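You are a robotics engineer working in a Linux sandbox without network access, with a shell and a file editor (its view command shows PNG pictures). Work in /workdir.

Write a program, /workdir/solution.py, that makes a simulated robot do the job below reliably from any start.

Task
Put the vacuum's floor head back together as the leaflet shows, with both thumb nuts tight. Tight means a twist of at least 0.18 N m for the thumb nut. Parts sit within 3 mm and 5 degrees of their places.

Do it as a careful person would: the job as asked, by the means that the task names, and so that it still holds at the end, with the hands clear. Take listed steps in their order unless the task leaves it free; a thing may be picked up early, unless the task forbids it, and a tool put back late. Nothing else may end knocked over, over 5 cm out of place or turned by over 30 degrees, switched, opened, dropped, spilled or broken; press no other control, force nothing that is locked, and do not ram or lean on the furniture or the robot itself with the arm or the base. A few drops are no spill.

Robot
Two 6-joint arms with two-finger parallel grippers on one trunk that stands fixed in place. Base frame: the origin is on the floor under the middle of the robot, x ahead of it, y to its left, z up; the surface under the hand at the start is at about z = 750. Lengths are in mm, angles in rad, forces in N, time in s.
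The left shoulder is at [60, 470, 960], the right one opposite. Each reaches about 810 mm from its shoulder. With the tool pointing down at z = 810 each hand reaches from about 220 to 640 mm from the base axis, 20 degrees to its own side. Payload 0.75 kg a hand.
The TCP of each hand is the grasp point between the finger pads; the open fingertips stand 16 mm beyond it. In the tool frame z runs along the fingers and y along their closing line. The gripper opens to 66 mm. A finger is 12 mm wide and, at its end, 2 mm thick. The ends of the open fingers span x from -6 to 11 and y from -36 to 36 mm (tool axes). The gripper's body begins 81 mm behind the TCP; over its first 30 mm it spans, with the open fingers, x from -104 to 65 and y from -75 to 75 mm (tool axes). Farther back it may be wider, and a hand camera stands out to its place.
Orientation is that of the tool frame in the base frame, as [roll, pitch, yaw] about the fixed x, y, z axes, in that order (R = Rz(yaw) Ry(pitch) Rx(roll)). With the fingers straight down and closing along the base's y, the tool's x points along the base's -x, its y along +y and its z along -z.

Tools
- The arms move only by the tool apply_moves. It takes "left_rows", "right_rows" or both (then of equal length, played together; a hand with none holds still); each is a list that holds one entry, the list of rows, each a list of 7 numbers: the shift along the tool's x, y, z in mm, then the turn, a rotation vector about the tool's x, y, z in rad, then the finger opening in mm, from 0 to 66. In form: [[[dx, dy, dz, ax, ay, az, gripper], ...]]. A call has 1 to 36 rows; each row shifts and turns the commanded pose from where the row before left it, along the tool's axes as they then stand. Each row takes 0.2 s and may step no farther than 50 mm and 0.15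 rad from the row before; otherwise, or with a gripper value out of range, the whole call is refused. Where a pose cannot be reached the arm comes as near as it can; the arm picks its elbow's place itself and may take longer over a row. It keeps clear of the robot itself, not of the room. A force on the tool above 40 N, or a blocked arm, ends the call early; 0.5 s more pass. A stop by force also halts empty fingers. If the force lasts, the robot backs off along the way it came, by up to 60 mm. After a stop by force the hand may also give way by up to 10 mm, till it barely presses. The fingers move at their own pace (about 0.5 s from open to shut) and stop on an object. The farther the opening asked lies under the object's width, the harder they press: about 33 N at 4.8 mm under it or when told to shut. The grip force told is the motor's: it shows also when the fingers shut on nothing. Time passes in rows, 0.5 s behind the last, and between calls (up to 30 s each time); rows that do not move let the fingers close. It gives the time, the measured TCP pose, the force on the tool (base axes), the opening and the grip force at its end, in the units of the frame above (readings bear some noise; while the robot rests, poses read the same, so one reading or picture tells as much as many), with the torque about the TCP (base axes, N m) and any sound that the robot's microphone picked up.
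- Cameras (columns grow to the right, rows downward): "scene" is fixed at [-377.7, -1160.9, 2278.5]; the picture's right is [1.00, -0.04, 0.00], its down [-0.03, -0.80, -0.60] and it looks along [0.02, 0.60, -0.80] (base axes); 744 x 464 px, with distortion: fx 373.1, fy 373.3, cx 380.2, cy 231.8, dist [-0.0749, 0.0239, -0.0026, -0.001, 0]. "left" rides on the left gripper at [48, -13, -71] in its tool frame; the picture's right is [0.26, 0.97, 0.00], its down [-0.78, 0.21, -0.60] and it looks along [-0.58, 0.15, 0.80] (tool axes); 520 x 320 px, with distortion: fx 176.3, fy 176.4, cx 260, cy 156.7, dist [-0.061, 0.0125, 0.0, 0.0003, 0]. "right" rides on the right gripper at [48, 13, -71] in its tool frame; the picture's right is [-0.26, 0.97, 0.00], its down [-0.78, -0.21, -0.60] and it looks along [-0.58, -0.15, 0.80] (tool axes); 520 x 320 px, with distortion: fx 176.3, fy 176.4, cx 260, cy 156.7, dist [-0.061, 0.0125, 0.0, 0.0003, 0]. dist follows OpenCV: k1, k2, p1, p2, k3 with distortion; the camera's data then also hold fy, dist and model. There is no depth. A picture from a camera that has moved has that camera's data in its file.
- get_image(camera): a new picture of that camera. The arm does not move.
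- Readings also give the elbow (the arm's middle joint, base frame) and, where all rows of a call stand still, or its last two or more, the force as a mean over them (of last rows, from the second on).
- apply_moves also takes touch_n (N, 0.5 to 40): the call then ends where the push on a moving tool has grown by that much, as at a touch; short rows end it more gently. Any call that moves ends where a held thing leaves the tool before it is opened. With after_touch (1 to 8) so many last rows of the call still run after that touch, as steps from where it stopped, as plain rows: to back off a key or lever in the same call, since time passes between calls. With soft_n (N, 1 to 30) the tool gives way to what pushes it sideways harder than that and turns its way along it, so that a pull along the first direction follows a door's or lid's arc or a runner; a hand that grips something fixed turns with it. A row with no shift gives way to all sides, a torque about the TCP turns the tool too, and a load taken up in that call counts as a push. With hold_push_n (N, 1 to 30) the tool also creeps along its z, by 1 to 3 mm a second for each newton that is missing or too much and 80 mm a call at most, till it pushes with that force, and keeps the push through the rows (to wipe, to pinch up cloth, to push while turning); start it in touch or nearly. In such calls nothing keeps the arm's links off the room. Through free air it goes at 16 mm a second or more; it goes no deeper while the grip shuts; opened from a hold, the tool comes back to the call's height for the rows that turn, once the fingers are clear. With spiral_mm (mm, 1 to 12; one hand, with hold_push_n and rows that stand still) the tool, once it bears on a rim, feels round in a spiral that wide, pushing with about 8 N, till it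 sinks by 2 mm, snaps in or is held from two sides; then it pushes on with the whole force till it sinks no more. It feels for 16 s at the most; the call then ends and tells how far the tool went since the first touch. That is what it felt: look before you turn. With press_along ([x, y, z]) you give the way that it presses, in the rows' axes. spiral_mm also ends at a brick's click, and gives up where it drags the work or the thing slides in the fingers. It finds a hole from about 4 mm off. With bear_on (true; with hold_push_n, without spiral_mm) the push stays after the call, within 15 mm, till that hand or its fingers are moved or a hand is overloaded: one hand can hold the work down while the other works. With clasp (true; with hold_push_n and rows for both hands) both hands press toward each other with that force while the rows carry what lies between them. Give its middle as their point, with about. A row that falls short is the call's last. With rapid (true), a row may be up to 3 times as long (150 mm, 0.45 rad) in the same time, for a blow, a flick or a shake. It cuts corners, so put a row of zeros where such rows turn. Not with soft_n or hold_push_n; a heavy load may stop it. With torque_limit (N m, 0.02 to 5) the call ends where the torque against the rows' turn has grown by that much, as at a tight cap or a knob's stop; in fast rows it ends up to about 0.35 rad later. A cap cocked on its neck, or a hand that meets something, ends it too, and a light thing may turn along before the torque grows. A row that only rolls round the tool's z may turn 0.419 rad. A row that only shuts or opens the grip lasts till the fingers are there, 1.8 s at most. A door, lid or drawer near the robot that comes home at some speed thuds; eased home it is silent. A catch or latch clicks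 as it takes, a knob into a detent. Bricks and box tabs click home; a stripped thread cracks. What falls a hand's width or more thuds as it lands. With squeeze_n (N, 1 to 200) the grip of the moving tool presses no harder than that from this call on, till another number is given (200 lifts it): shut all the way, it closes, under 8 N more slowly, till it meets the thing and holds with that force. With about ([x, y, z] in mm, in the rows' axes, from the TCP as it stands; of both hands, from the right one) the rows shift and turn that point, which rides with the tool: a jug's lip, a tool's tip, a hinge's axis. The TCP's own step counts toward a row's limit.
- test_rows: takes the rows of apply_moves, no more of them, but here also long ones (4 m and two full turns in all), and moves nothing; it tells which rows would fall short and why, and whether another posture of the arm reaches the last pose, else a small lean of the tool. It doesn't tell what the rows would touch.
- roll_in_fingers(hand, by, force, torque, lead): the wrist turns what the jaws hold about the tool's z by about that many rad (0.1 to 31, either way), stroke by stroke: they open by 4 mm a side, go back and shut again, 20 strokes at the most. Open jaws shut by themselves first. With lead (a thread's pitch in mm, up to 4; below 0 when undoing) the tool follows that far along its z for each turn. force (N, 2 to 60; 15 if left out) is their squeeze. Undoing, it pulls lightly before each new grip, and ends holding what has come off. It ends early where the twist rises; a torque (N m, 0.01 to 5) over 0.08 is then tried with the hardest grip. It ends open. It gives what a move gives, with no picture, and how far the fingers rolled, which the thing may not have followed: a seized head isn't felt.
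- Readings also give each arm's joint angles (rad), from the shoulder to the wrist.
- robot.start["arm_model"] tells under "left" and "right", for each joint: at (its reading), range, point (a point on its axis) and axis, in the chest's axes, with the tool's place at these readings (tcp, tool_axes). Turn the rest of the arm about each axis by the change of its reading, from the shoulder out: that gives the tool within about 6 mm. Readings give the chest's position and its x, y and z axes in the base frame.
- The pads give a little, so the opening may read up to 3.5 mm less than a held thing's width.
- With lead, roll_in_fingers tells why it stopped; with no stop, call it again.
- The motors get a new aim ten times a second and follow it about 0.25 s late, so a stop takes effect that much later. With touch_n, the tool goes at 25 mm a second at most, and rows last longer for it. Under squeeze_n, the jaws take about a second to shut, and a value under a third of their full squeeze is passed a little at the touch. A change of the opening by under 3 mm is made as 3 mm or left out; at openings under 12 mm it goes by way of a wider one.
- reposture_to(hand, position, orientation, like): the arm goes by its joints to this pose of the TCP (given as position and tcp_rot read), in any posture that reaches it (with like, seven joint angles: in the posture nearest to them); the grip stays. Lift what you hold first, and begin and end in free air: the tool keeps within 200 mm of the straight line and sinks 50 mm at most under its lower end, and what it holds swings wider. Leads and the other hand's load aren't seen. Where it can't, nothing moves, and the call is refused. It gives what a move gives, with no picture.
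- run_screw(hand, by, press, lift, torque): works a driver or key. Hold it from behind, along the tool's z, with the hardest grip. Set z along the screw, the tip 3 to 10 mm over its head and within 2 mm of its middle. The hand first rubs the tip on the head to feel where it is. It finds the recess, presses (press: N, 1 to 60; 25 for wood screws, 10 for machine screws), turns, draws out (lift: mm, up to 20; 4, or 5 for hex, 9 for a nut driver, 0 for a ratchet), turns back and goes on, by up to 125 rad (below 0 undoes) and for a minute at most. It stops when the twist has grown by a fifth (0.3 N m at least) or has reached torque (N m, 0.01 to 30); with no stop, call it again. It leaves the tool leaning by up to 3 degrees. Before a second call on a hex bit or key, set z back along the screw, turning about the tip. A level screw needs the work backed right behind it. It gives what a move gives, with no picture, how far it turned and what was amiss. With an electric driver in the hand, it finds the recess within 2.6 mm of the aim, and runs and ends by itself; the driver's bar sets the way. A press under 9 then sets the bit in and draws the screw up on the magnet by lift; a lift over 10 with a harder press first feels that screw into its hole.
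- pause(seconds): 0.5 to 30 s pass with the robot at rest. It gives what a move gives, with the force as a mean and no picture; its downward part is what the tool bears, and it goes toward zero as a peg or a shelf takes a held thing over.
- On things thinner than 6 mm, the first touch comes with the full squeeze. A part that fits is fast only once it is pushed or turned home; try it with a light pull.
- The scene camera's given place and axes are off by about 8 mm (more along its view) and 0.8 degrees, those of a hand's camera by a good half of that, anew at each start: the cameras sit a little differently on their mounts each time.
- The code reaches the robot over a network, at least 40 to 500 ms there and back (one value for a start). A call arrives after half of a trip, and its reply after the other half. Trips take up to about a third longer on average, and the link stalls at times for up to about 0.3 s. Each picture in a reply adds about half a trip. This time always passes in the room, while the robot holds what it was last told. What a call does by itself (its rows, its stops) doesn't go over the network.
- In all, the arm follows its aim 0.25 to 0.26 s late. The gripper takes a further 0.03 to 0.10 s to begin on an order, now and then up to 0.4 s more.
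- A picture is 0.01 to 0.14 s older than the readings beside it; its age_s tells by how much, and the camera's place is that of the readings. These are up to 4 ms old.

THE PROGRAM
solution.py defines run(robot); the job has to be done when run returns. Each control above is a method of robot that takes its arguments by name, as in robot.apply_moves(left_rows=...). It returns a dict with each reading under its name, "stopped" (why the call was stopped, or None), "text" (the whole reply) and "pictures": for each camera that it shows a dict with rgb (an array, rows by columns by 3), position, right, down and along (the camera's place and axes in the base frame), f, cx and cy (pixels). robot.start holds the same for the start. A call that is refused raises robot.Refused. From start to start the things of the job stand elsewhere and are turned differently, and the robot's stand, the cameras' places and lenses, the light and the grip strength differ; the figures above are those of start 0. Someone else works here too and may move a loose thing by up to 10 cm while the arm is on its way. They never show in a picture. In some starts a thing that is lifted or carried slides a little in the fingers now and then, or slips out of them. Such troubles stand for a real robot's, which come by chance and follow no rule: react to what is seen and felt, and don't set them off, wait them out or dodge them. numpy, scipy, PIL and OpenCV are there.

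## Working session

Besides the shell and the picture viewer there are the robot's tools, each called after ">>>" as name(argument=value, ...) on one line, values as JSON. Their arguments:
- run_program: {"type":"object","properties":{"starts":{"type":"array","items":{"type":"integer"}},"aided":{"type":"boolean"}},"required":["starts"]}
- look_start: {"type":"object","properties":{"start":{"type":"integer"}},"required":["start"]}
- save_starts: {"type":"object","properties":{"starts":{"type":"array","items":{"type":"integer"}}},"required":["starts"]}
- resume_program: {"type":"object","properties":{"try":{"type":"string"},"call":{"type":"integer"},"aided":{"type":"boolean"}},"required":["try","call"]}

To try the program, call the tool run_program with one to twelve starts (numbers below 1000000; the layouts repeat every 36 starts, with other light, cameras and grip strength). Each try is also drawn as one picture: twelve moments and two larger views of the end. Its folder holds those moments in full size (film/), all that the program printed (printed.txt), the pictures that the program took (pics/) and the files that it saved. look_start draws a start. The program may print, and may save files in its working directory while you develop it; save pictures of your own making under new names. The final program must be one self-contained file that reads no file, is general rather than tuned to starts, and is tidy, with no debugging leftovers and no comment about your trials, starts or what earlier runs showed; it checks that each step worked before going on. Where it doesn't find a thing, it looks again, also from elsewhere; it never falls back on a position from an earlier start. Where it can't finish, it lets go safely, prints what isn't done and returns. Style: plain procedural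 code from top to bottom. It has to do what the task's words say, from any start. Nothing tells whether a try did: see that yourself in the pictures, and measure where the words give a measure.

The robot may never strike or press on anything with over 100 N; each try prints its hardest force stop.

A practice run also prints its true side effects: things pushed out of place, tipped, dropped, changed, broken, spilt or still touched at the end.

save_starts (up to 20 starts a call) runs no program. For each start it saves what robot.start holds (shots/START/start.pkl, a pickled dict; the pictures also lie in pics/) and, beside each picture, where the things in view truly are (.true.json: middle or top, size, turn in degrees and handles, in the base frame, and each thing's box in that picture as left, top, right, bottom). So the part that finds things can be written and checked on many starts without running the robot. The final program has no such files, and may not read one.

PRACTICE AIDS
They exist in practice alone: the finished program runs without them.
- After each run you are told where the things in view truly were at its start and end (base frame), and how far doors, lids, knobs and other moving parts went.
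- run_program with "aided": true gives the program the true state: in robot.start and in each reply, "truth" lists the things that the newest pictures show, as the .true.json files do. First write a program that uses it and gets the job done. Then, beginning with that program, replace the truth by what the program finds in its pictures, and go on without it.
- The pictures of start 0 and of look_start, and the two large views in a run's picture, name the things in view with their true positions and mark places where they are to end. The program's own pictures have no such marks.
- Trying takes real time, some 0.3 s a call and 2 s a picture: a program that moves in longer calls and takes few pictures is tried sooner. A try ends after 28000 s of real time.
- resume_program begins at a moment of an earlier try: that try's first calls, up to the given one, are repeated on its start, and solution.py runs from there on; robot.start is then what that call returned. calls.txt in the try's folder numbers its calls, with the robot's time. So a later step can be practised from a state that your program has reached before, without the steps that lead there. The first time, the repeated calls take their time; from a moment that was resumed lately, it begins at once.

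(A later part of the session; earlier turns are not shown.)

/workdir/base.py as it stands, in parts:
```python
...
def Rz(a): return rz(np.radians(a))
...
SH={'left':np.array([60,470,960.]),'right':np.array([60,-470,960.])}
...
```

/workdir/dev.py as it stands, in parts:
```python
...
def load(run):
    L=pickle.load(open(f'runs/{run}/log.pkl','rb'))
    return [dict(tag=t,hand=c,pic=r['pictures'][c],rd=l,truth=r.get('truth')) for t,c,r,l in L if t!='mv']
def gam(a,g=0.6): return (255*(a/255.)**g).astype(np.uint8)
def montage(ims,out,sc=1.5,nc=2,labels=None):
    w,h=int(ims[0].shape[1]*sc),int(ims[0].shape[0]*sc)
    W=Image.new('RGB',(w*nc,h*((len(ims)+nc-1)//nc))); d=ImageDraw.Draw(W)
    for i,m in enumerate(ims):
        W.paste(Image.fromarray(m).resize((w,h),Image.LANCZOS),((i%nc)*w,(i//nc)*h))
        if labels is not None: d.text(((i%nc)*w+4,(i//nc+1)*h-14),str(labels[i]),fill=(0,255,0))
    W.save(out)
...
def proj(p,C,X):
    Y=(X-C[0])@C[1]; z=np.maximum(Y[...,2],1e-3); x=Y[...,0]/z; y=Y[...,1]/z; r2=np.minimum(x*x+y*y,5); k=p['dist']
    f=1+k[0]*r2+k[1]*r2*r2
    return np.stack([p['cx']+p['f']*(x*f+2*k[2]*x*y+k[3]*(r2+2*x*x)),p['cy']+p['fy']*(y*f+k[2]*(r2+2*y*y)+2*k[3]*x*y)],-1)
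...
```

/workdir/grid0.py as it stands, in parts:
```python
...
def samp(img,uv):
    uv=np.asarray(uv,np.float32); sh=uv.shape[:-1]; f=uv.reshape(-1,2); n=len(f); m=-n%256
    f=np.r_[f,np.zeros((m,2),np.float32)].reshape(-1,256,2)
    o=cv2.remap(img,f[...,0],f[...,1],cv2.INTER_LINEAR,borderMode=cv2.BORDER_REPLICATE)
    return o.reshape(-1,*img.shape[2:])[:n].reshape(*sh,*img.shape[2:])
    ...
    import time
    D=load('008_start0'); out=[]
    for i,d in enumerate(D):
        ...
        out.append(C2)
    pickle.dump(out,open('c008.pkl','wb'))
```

View /workdir/pics/a.png

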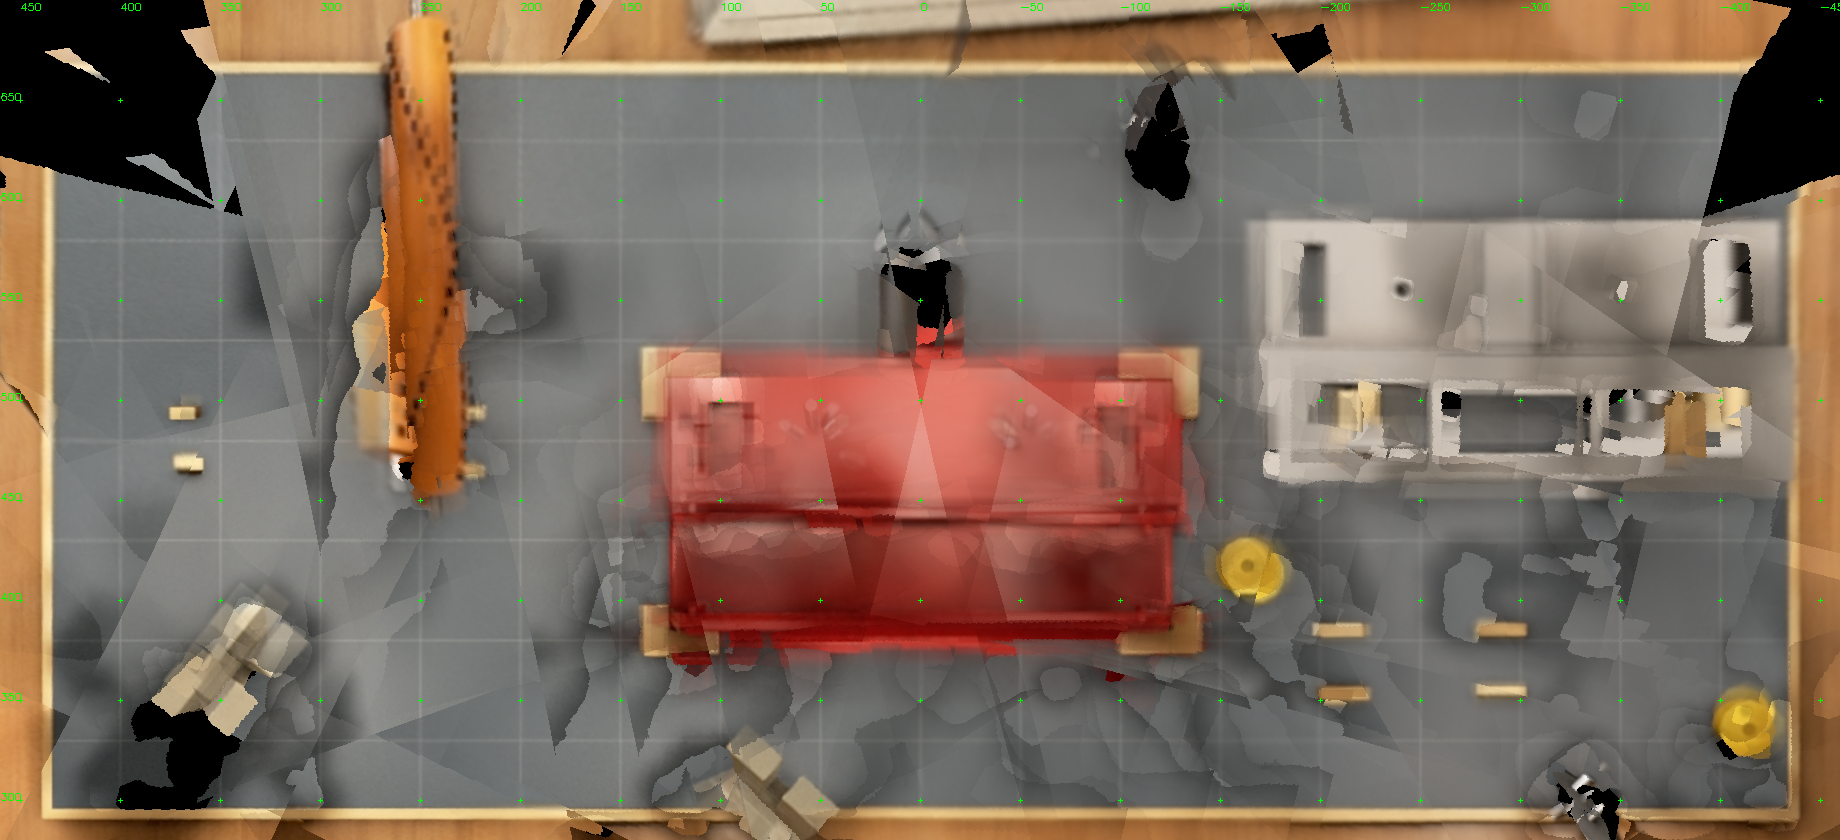

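```bash
cd /workdir; cat > mdl0.py <<'E'
from grid0 import *
def prism(poly,z0,z1,axes=(0,1,2),smooth=False):
    poly=np.array(poly,float); n=len(poly); A=np.eye(3)[list(axes)]
    lo=np.c_[poly,np.full(n,z0)]@A; hi=np.c_[poly,np.full(n,z1)]@A
    d=np.roll(poly,-1,0)-poly; N=np.c_[d[:,1],-d[:,0],np.zeros(n)]@A; N/=np.linalg.norm(N,axis=1)[:,None]
    planes=np.r_[np.c_[N,(N*lo).sum(1)],[[*-A[2],-z0],[*A[2],z1]]]
    E=[]
    for i in range(n):
        j=(i+1)%n
        E+=[(lo[i],lo[j],N[i],-A[2],0),(hi[i],hi[j],N[i],A[2],0),(lo[i],hi[i],N[i-1],N[i],smooth)]
    return planes,E
def box(x0,x1,y0,y1,z0,z1):
    x0,x1=sorted((x0,x1)); y0,y1=sorted((y0,y1))
    return prism([(x0,y0),(x1,y0),(x1,y1),(x0,y1)],z0,z1)
def cyl(a,b,r,z0,z1,axes=(0,1,2),n=24):
    t=np.arange(n)*2*np.pi/n
    return prism(np.c_[a+r*np.cos(t),b+r*np.sin(t)],z0,z1,axes,True)
def inside(solids,X):
    return np.any([(X@p[:,:3].T<p[:,3]).all(1) for p,_ in solids],0)
def make(solids,step=2.,like=None):
    E=[e for _,ee in solids for e in ee]
    cnt=like['cnt'] if like else [max(1,int(np.linalg.norm(e[1]-e[0])/step)) for e in E]
    I=np.repeat(np.arange(len(E)),cnt); t=np.concatenate([(np.arange(c)+.5)/c for c in cnt])[:,None]
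    a,b,n1,n2,sm=[np.array([e[k] for e in E])[I] for k in range(5)]
    X=a+t*(b-a); T=(b-a)/np.linalg.norm(b-a,axis=1)[:,None]
    if like: keep=like['keep']; cc=like['cc']
    else:
        occ=[inside(solids,X+.15*(s*n1+u*n2)) for s,u in ((1,1),(1,-1),(-1,1))]; k=np.sum(occ,0)
        keep=(k==0)|((k==2)&(sm==0)); cc=(k==2)
    return dict(solids=solids,X=X[keep],T=T[keep],n1=n1[keep],n2=n2[keep],sm=sm[keep]>0,concave=cc[keep],cnt=cnt,keep=keep,cc=cc)
def hidden(M,eye,X,skip=.4):
    d=eye-X; d/=np.linalg.norm(d,axis=1)[:,None]; hid=np.zeros(len(X),bool)
    for p,_ in M['solids']:
        den=d@p[:,:3].T; den[np.abs(den)<1e-9]=1e-9; t=(p[:,3]-.05-X@p[:,:3].T)/den
        hid|=np.maximum(np.where(den<0,t,-1e9).max(1),skip)<np.where(den>0,t,1e9).min(1)
    return hid
def visible(M,eye):
    v=eye-M['X']; f1=(v*M['n1']).sum(1)>0; f2=(v*M['n2']).sum(1)>0
    ok=np.where(M['sm'],f1!=f2,f1|f2|M['concave']); i=np.nonzero(ok)[0]
    return i[~hidden(M,eye,M['X'][i])]
def prep(p):
    if 'sq' not in p:
        p['sq']=cv2.GaussianBlur(p['rgb'].astype(np.float32),(0,0),.6)
    return p['sq']
def measure(p,uv,nrm,rng,thr=2.5):
    s=np.arange(-rng-1,rng+1.01,.5); tg=nrm[:,::-1]*[1,-1]
    prof=sum(samp(prep(p),(uv+k*tg)[:,None]+s[None,:,None]*nrm[:,None]) for k in (-1.2,0,1.2))/3
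    g=np.linalg.norm(prof[:,2:]-prof[:,:-2],axis=2); s=s[1:-1]
    pk=(g[:,1:-1]>=g[:,2:])&(g[:,1:-1]>g[:,:-2])&(g[:,1:-1]>thr)
    sc=pk*np.sqrt(g[:,1:-1])*np.exp(-.5*(s[1:-1]/(rng*.6))**2); j=sc.argmax(1)+1; I=np.arange(len(uv))
    a,b,c=g[I,j-1],g[I,j],g[I,j+1]
    return s[j]+.25*(a-c)/np.minimum(a-2*b+c,-1e-6),np.where(sc.max(1)>0,b,0)
def control(p,C,M,T,mask=None):
    eye=(C[0]-T[0])@T[1]; i=visible(M,eye); X=M['X'][i]@T[1].T+T[0]
    uv=proj(p,C,X); tg=proj(p,C,X+M['T'][i]@T[1].T*.5)-uv; L=np.linalg.norm(tg,axis=1)
    ok=(uv[:,0]>4)&(uv[:,0]<515)&(uv[:,1]>4)&(uv[:,1]<315)&(((X-C[0])@C[1])[:,2]>20)&(L>.15)
    if mask is not None: ok&=samp(mask,uv)<1
    tg=tg[ok]/L[ok,None]
    return i[ok],uv[ok],tg[:,::-1]*[1,-1]
def overlay(p,C,items,sc=3,mask=None,g=.7):
    im=cv2.resize(gam(p['rgb'],g),None,fx=sc,fy=sc,interpolation=cv2.INTER_CUBIC)
    for M,T in items:
        for u in control(p,C,M,T,mask)[1]: cv2.circle(im,tuple(((u+.5)*sc-.5).round().astype(int).tolist()),1 if sc>2.5 else 0,(0,255,255),-1)
    return im
def fmask(D,h):
    a=np.percentile([d['pic']['rgb'].max(2) for d in D if d['hand']==h],75,axis=0)
    return cv2.dilate(((a<75)*255).astype(np.uint8),np.ones((9,9)))
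def fitdims(build,par,views,T,masks,rngs=(5,4,3,2,2,1.5),free=None,pose=(0,1,5)):
    par=dict(par); keys=free if free is not None else list(par)
    for rng in rngs:
        M=make(build(par)); dM=[(make(build({**par,k:par[k]+.01}),like=M)['X']-M['X'])*100 for k in keys]; JJ=[];rr=[];ww=[]
        for d,C in views:
            p=d['pic']; i,uv,n=control(p,C,M,T,masks[d['hand']])
            if len(i)==0: continue
            off,st=measure(p,uv,n,rng); X=M['X'][i]@T[1].T+T[0]
            G=np.stack([((proj(p,C,X+e*.1)-uv)*n).sum(1)*10 for e in np.eye(3)],1)
            Jp=np.c_[G,np.cross(X-T[0],G)/100][:,list(pose)]
            JJ.append(np.c_[np.array([(dm[i]@T[1].T*G).sum(1) for dm in dM]).T.reshape(len(i),-1),Jp]); rr.append(off); ww.append(np.minimum(st/15,1)/(1+(off/(rng*.4))**2)**2)
        J=np.vstack(JJ); r=np.concatenate(rr); w=np.concatenate(ww); H=(J.T*w)@J+np.eye(J.shape[1])*2
        dx=np.linalg.solve(H,(J.T*w)@r)
        for k,v in zip(keys,dx): par[k]+=v
        e=np.zeros(6); e[list(pose)]=dx[len(keys):]; T=(T[0]+e[:3],Rot.from_rotvec(e[3:]/100).as_matrix()@T[1])
    print({k:round(float(v),2) for k,v in par.items()},T[0],np.degrees(Rot.from_matrix(T[1]).as_rotvec()),'rms',np.sqrt((w*r*r).sum()/w.sum()).round(2))
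    return par,T
D=load('008_start0'); CC=[(c-[490-0,0,759]+[0,0,0]-[5,0,0],R) for c,R in pickle.load(open('c008.pkl','rb'))]
MASK={h:fmask(D,h) for h in SH}
E
cat > m1.py <<'E'
from mdl0 import *
def housing(p):
    g=lambda k:p[k]
    s=[box(p['xn'],p['xf'],-p['hy'],p['hy'],0,p['zf']),box(p['xn'],p['w1'],-p['hy'],p['hy'],p['zf'],p['zw']),box(p['w2'],p['w3'],-p['hy'],p['hy'],p['zf'],p['zw']),
       box(p['w3'],p['xf'],-p['ni'],p['ni'],p['zf'],p['zd'])]
    for k in (1,-1):
        for a,b in ((p['r0'],p['r1']),(p['r2'],p['hy'])):
            s+=[box(p['w1'],p['w1']+p['rd'],k*a,k*b,p['zf'],p['zr']),box(p['w2']-p['rd'],p['w2'],k*a,k*b,p['zf'],p['zr'])]
        s+=[box(p['w3'],p['xf'],k*p['no'],k*p['hy'],p['zf'],p['zd']),box(p['w3'],p['p0'],k*p['pi'],k*p['po'],p['zf'],p['zd']),box(p['p1'],p['xf'],k*p['pi'],k*p['po'],p['zf'],p['zd'])]
        for a,b in ((p['ni'],p['pi']),(p['po'],p['no'])):
            s+=[box(p['w3'],p['n0'],k*a,k*b,p['zf'],p['zd']),box(p['n1'],p['xf'],k*a,k*b,p['zf'],p['zd']),box(p['n0'],p['n1'],k*a,k*b,p['zf'],p['zn'])]
        s+=[cyl(p['sx'],k*p['sy'],p['sr'],p['zd'],p['zs'],n=12)]
    return s
par=dict(xn=-93,xf=27,hy=125,zf=4,w1=-89,zw=40,w2=-41,w3=-37,zd=29,r0=107,r1=110,r2=122.5,rd=4,zr=40,ni=83,no=117,pi=91,po=109,p0=-25,p1=19,n0=-6,n1=0,zn=23,sx=-3,sy=50,sr=3,zs=45)
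if __name__=='__main__':
    V=[(d,C) for d,C in zip(D,CC) if d['tag']=='housing']
    T=(np.zeros(3),np.eye(3)); M=make(housing(par))
    montage([overlay(D[i]['pic'],CC[i],[(M,T)],3)[:600] for i in (2,6,31,34)],'pics/a.png',.6,2)
E
python3 m1.py
```

```text
(no output)
```

View /workdir/pics/a.png

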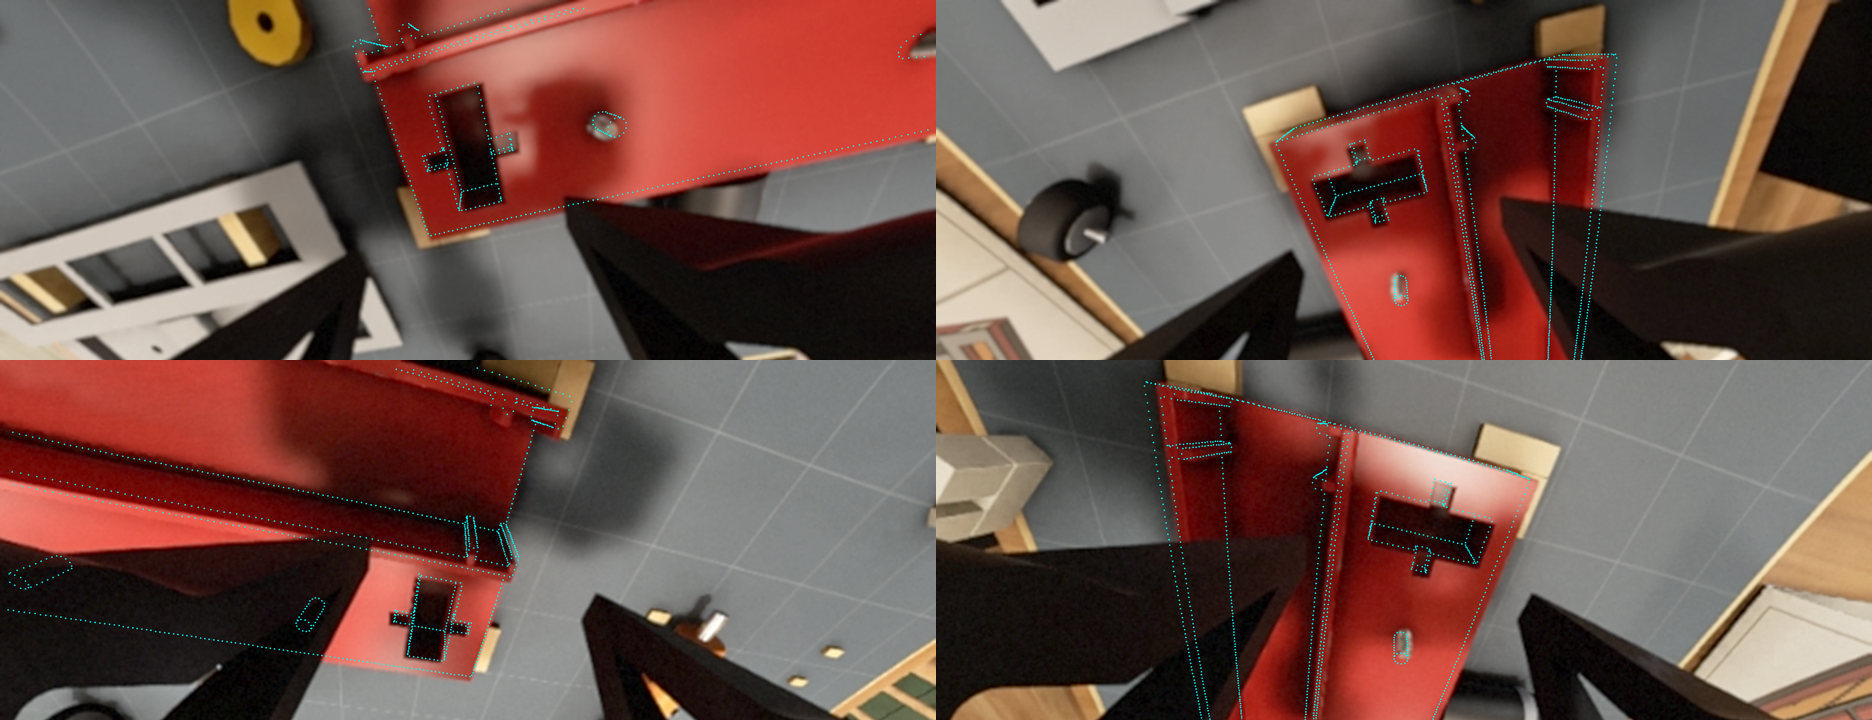

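```bash
cd /workdir; cat > m2.py <<'E'
from m1 import *
V=[(d,C) for d,C in zip(D,CC) if d['tag']=='housing' or d['tag']=='nut']
par.update(xn=-92,w1=-88,w2=-40,w3=-36,zw=38,zr=36,rd=3,xf=28)
def h2(p): return housing({**p,'zr':min(p['zr'],p['zw']-.2)})
T=(np.zeros(3),np.eye(3))
par,T=fitdims(h2,par,V,T,MASK,rngs=(4,3,3,2,2,2,1.5,1.5),pose=(1,5))
M=make(h2(par),1.5)
crop=lambda i,x,y:overlay(D[i]['pic'],CC[i],[(M,T)],6)[y*6:(y+100)*6,x*6:(x+150)*6]
montage([crop(6,240,20),crop(34,105,5),crop(31,210,0),crop(2,190,10),crop(4,200,50),crop(21,270,10)],'pics/a.png',.9,2)
E
python3 m2.py
```

```text
{'xn': -90.25, 'xf': 30.05, 'hy': 125.18, 'zf': 4.34, 'w1': -86.14, 'zw': 39.75, 'w2': -38.04, 'w3': -38.03, 'zd': 30.06, 'r0': 106.99, 'r1': 109.82, 'r2': 122.82, 'rd': 3.78, 'zr': 38.91, 'ni': 80.7, 'no': 115.88, 'pi': 89.31, 'po': 107.29, 'p0': -23.99, 'p1': 19.83, 'n0': -5.59, 'n1': 1.57, 'zn': 23.13, 'sx': -2.33, 'sy': 51.53, 'sr': 2.52, 'zs': 45.24} [0.   0.04 0.  ] [ 0.    0.   -0.02] rms 0.28
```

View /workdir/pics/a.png

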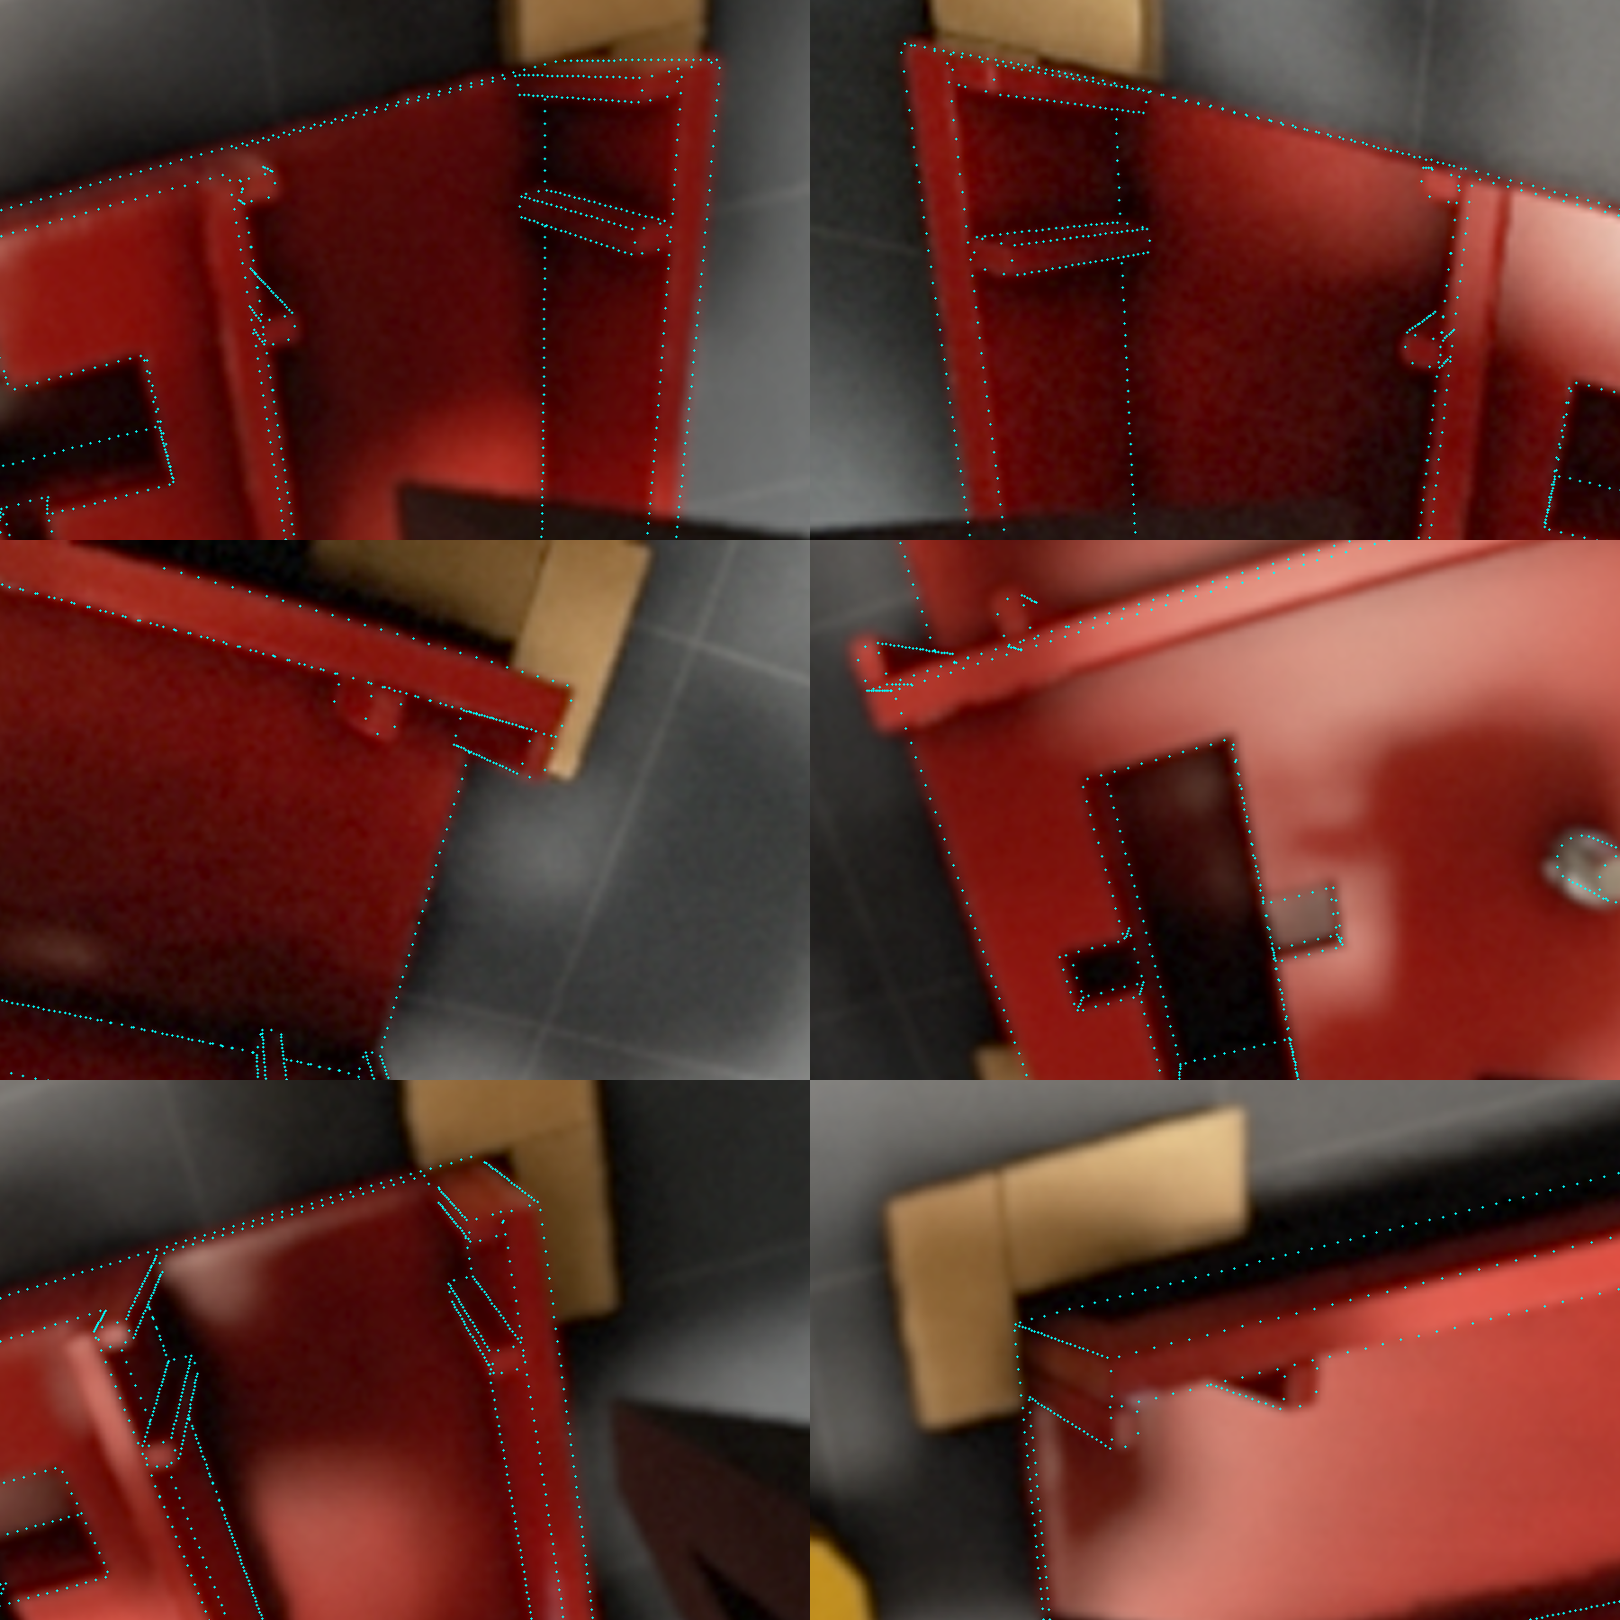

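```bash
cd /workdir; cat > m2.py <<'E'
from m1 import *
V=[(d,C) for d,C in zip(D,CC) if d['tag']=='housing' or d['tag']=='nut']
par.update(xn=-90,xf=30,w1=-86,w2=-38,w3=-34,zw=40,rd=4,zd=30,r0=107,r1=110,r2=123,ni=80.5,no=116,pi=89,po=107,p0=-24,p1=20,n0=-5.5,n1=1.5,sx=-2,sy=52,sr=3,zs=45); par.pop('zr')
def h2(p): return housing({**p,'zr':p['zw']})
T=(np.zeros(3),np.eye(3))
par,T=fitdims(h2,par,V,T,MASK,rngs=(2,2,1.5,1.5),pose=(1,5))
# plate
def plate(p):
    s=[]; z0=p['zu']-4
    s+=[box(p['xn'],p['a0'],-p['hy'],p['hy'],p['zb'],p['zu']),box(p['a1'],p['xs'],-p['hy'],p['hy'],p['zb'],p['zu']),box(p['xs']-3,p['xs'],-p['hy'],p['hy'],p['z0'],p['zb'])]
    s+=[box(p['xs'],p['xf'],-p['si'],p['si'],p['z0'],p['zl']),box(p['xs'],p['rx'],-p['ry'],p['ry'],p['zl'],p['zr'])]
    for k in (1,-1):
        s+=[box(p['a0'],p['a1'],k*p['b0'],k*p['b1'],p['zb'],p['zu']),box(p['a0'],p['a1'],k*p['b2'],k*p['hy'],p['zb'],p['zu'])]
        s+=[box(p['xs'],p['xf'],k*p['so'],k*p['hy'],p['z0'],p['zl']),box(p['xs'],p['s0'],k*p['si'],k*p['so'],p['z0'],p['zl']),box(p['s1'],p['xf'],k*p['si'],k*p['so'],p['z0'],p['zl'])]
        s+=[cyl(p['hx'],k*p['hh'],p['hr'],p['zl'],p['zl']+.2,n=12)]
    return s
pp=dict(xn=-60,xf=60,hy=125,zu=23,zb=19,z0=8,zl=12,a0=-48,a1=-16,xs=-1,b0=33,b1=39,b2=102,si=88,so=108,s0=6,s1=50,ry=15,rx=60,zr=22,hx=28,hh=52,hr=3.5)
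V=[(d,C) for d,C in zip(D,CC) if d['tag']=='plate' and d is not D[15]]
T=(np.array([45,-295,0.]),np.eye(3))
pp,T=fitdims(plate,pp,V,T,MASK,rngs=(5,4,3,3,2,2,1.5,1.5),pose=(1,5))
M=make(plate(pp),1.5)
montage([overlay(D[i]['pic'],CC[i],[(M,T)],3)[:570,150:1350] for i in (15,16,17,18,20,19)],'pics/a.png',.75,2)
E
python3 m2.py
```

```text
{'xn': -90.26, 'xf': 30.06, 'hy': 125.18, 'zf': 4.19, 'w1': -86.13, 'zw': 39.67, 'w2': -38.0, 'w3': -33.93, 'zd': 30.03, 'r0': 106.98, 'r1': 109.86, 'r2': 122.8, 'rd': 3.86, 'ni': 80.65, 'no': 115.89, 'pi': 89.29, 'po': 107.26, 'p0': -23.99, 'p1': 19.86, 'n0': -5.58, 'n1': 1.6, 'zn': 23.15, 'sx': -1.94, 'sy': 52.36, 'sr': 2.83, 'zs': 44.63} [0.   0.06 0.  ] [ 0.    0.   -0.01] rms 0.29
{'xn': -60.38, 'xf': 60.42, 'hy': 125.62, 'zu': 21.33, 'zb': 21.16, 'z0': 10.23, 'zl': 10.34, 'a0': -47.64, 'a1': -16.34, 'xs': -0.06, 'b0': 31.68, 'b1': 38.38, 'b2': 101.91, 'si': 88.16, 'so': 108.36, 's0': 6.45, 's1': 49.94, 'ry': 14.01, 'rx': 59.46, 'zr': 20.69, 'hx': 28.13, 'hh': 52.1, 'hr': 3.44} [  45.   -295.47    0.  ] [ 0.    0.   -0.02] rms 0.23
```

View /workdir/pics/a.png

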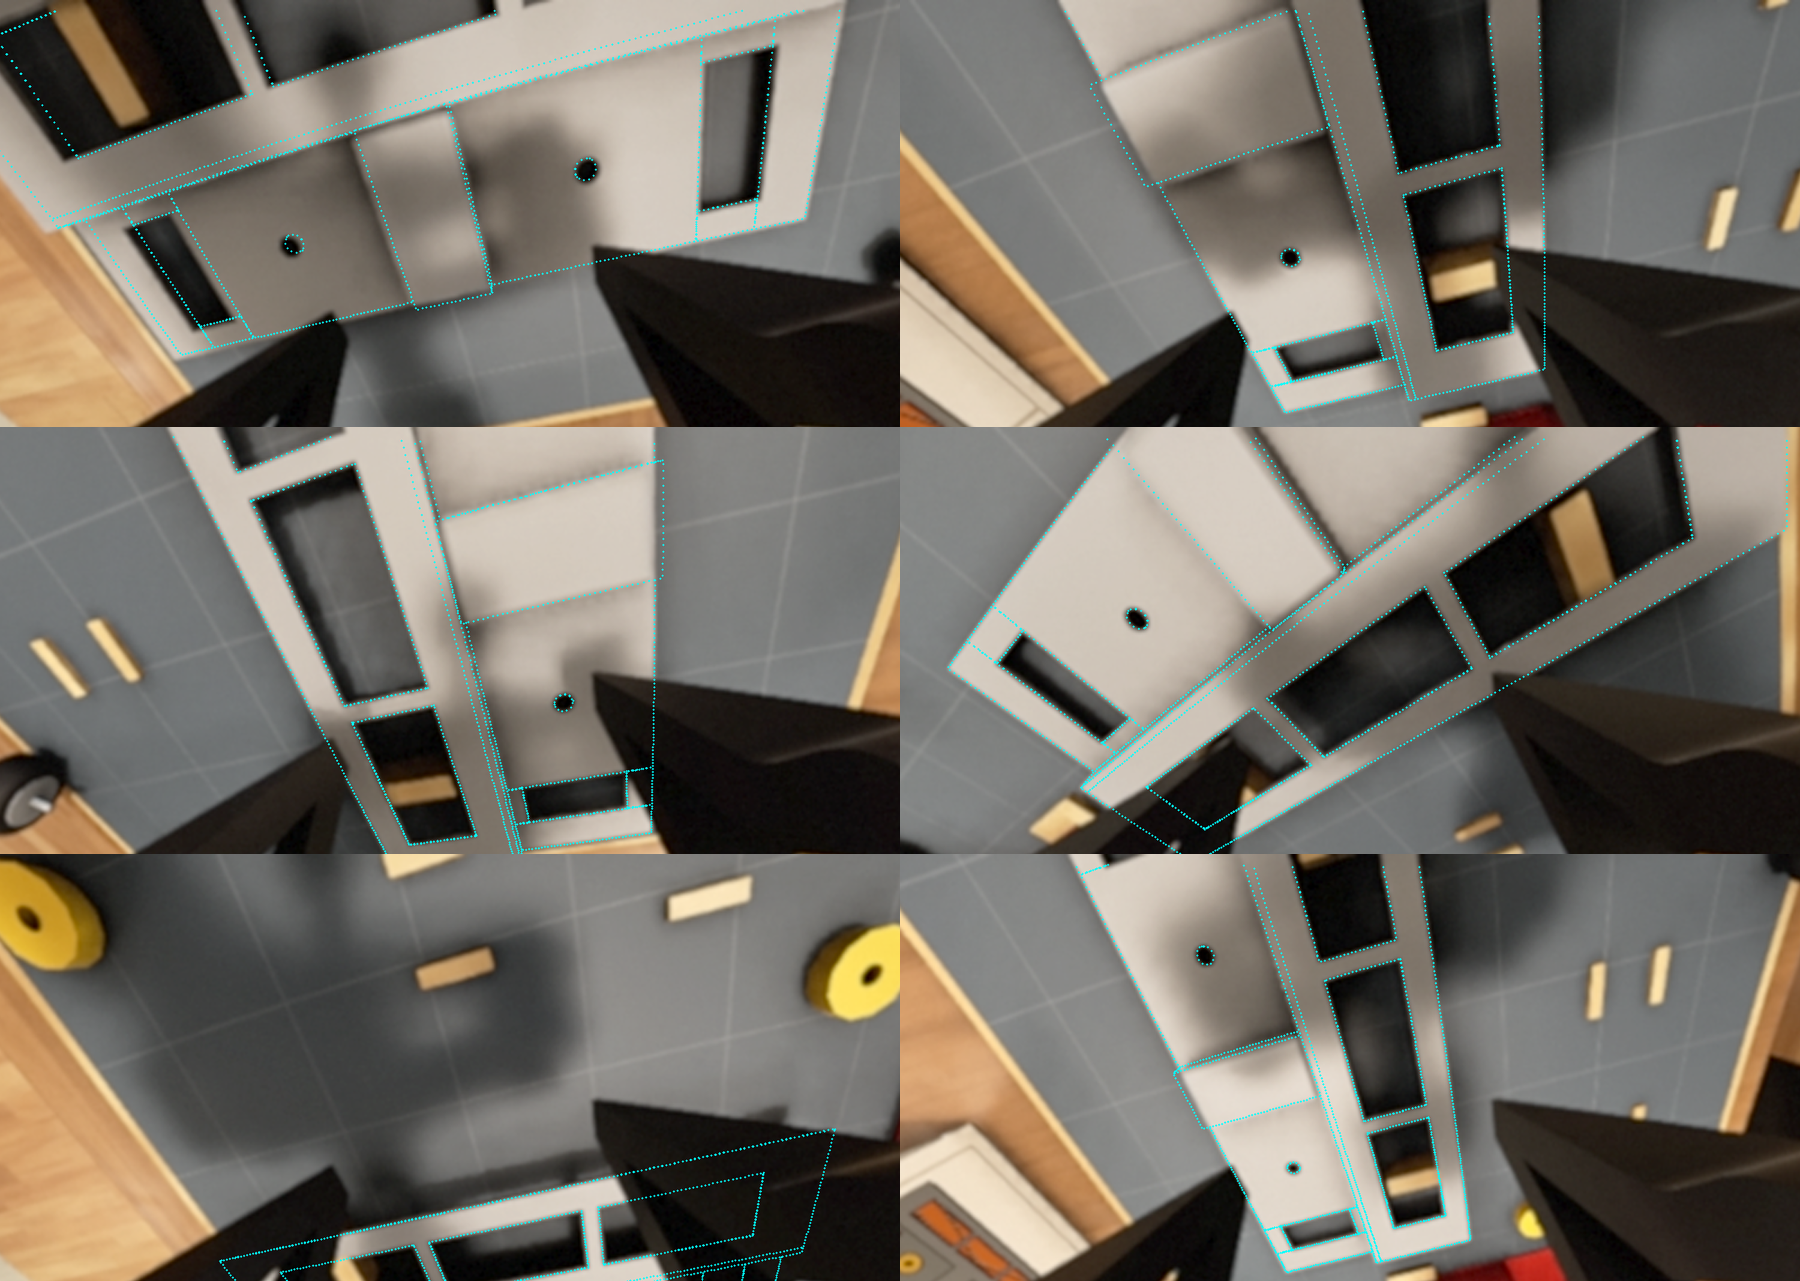

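```bash
cd /workdir; cat > m3.py <<'E'
from mdl0 import *
def block(p):
    s=[box(-p['t'],p['t'],-p['l'],p['l'],0,p['zn'])]
    for k in (1,-1): s+=[box(-p['t'],p['t'],k*p['n'],k*p['l'],p['zn'],p['h'])]
    return s
def wheel(p): return [cyl(0,p['r'],p['r'],-p['t'],p['t'],(1,2,0)),cyl(0,p['r'],p['a'],-p['l'],p['l'],(1,2,0),12),cyl(0,p['r'],p['hr'],-p['t']-.3,p['t']+.3,(1,2,0))]
def nut(p): return [cyl(0,0,p['r'],0,p['h']),cyl(0,0,p['b'],p['h'],p['h']+.2,n=12)]
def roller(p): return [cyl(0,p['z'],p['r'],-p['t'],p['t'],(1,2,0)),cyl(0,p['z'],p['a'],-p['l'],p['l'],(1,2,0),12)]
ims=[]
def show(M,T,idx,half=45):
    for i in idx:
        c=proj(D[i]['pic'],CC[i],T[0]+[0,0,18]).round().astype(int); im=overlay(D[i]['pic'],CC[i],[(M,T)],5,g=.55)
        im=np.pad(im,((500,500),(500,500),(0,0))); ims.append(im[500+(c[1]-half)*5:500+(c[1]+half)*5,500+(c[0]-half)*5:500+(c[0]+half)*5])
for b,p,T,idx in [(block,dict(t=6,l=23.5,zn=20,n=5,h=36),(np.array([371-485,345,0.]),Rz(52)),[39,40,41,42]),
   (wheel,dict(r=20,t=7,a=2.5,l=16,hr=13),(np.array([303-485,-333,0.]),Rz(-46)),[25,26,27,28]),
   (nut,dict(r=13,h=12,b=3),(np.array([422-485,-162,0.]),Rz(0)),[21,22,4,5]),
   (roller,dict(z=15.5,r=14,t=106,a=4,l=120),(np.array([575-485,250,0.]),Rz(-178)),[44,45,46,47])]:
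    p,T=fitdims(b,p,[(D[i],CC[i]) for i in idx],T,MASK,rngs=(4,3,3,2,2,1.5,1.5),pose=(0,1,5))
    M=make(b(p),2)
    if b is roller:
        show(M,T,[45]); ims.append(overlay(D[46]['pic'],CC[46],[(M,T)],3)[:450,600:1050]); ims.append(overlay(D[46]['pic'],CC[46],[(M,T)],3)[:450,1000:1450]); ims.append(overlay(D[44]['pic'],CC[44],[(M,T)],3)[:450,500:950])
    else: show(M,T,idx)
montage(ims,'pics/a.png',.9,4)
E
python3 m3.py
```

```text
{'t': 5.74, 'l': 23.46, 'zn': 18.25, 'n': 4.63, 'h': 35.57} [-114.27  345.36    0.  ] [ 0.    0.   51.75] rms 0.22
{'r': 19.3, 't': 6.62, 'a': 2.42, 'l': 16.39, 'hr': 12.88} [-181.99 -333.27    0.  ] [  0.     0.   -46.66] rms 0.28
{'r': 13.08, 'h': 11.85, 'b': 2.9} [ -63.3  -162.36    0.  ] [ 0.    0.   -0.05] rms 0.22
{'z': 15.65, 'r': 13.69, 't': 103.15, 'a': 4.23, 'l': 119.56} [ 89.8  250.39   0.  ] [  -0.     -0.   -178.28] rms 0.23
```

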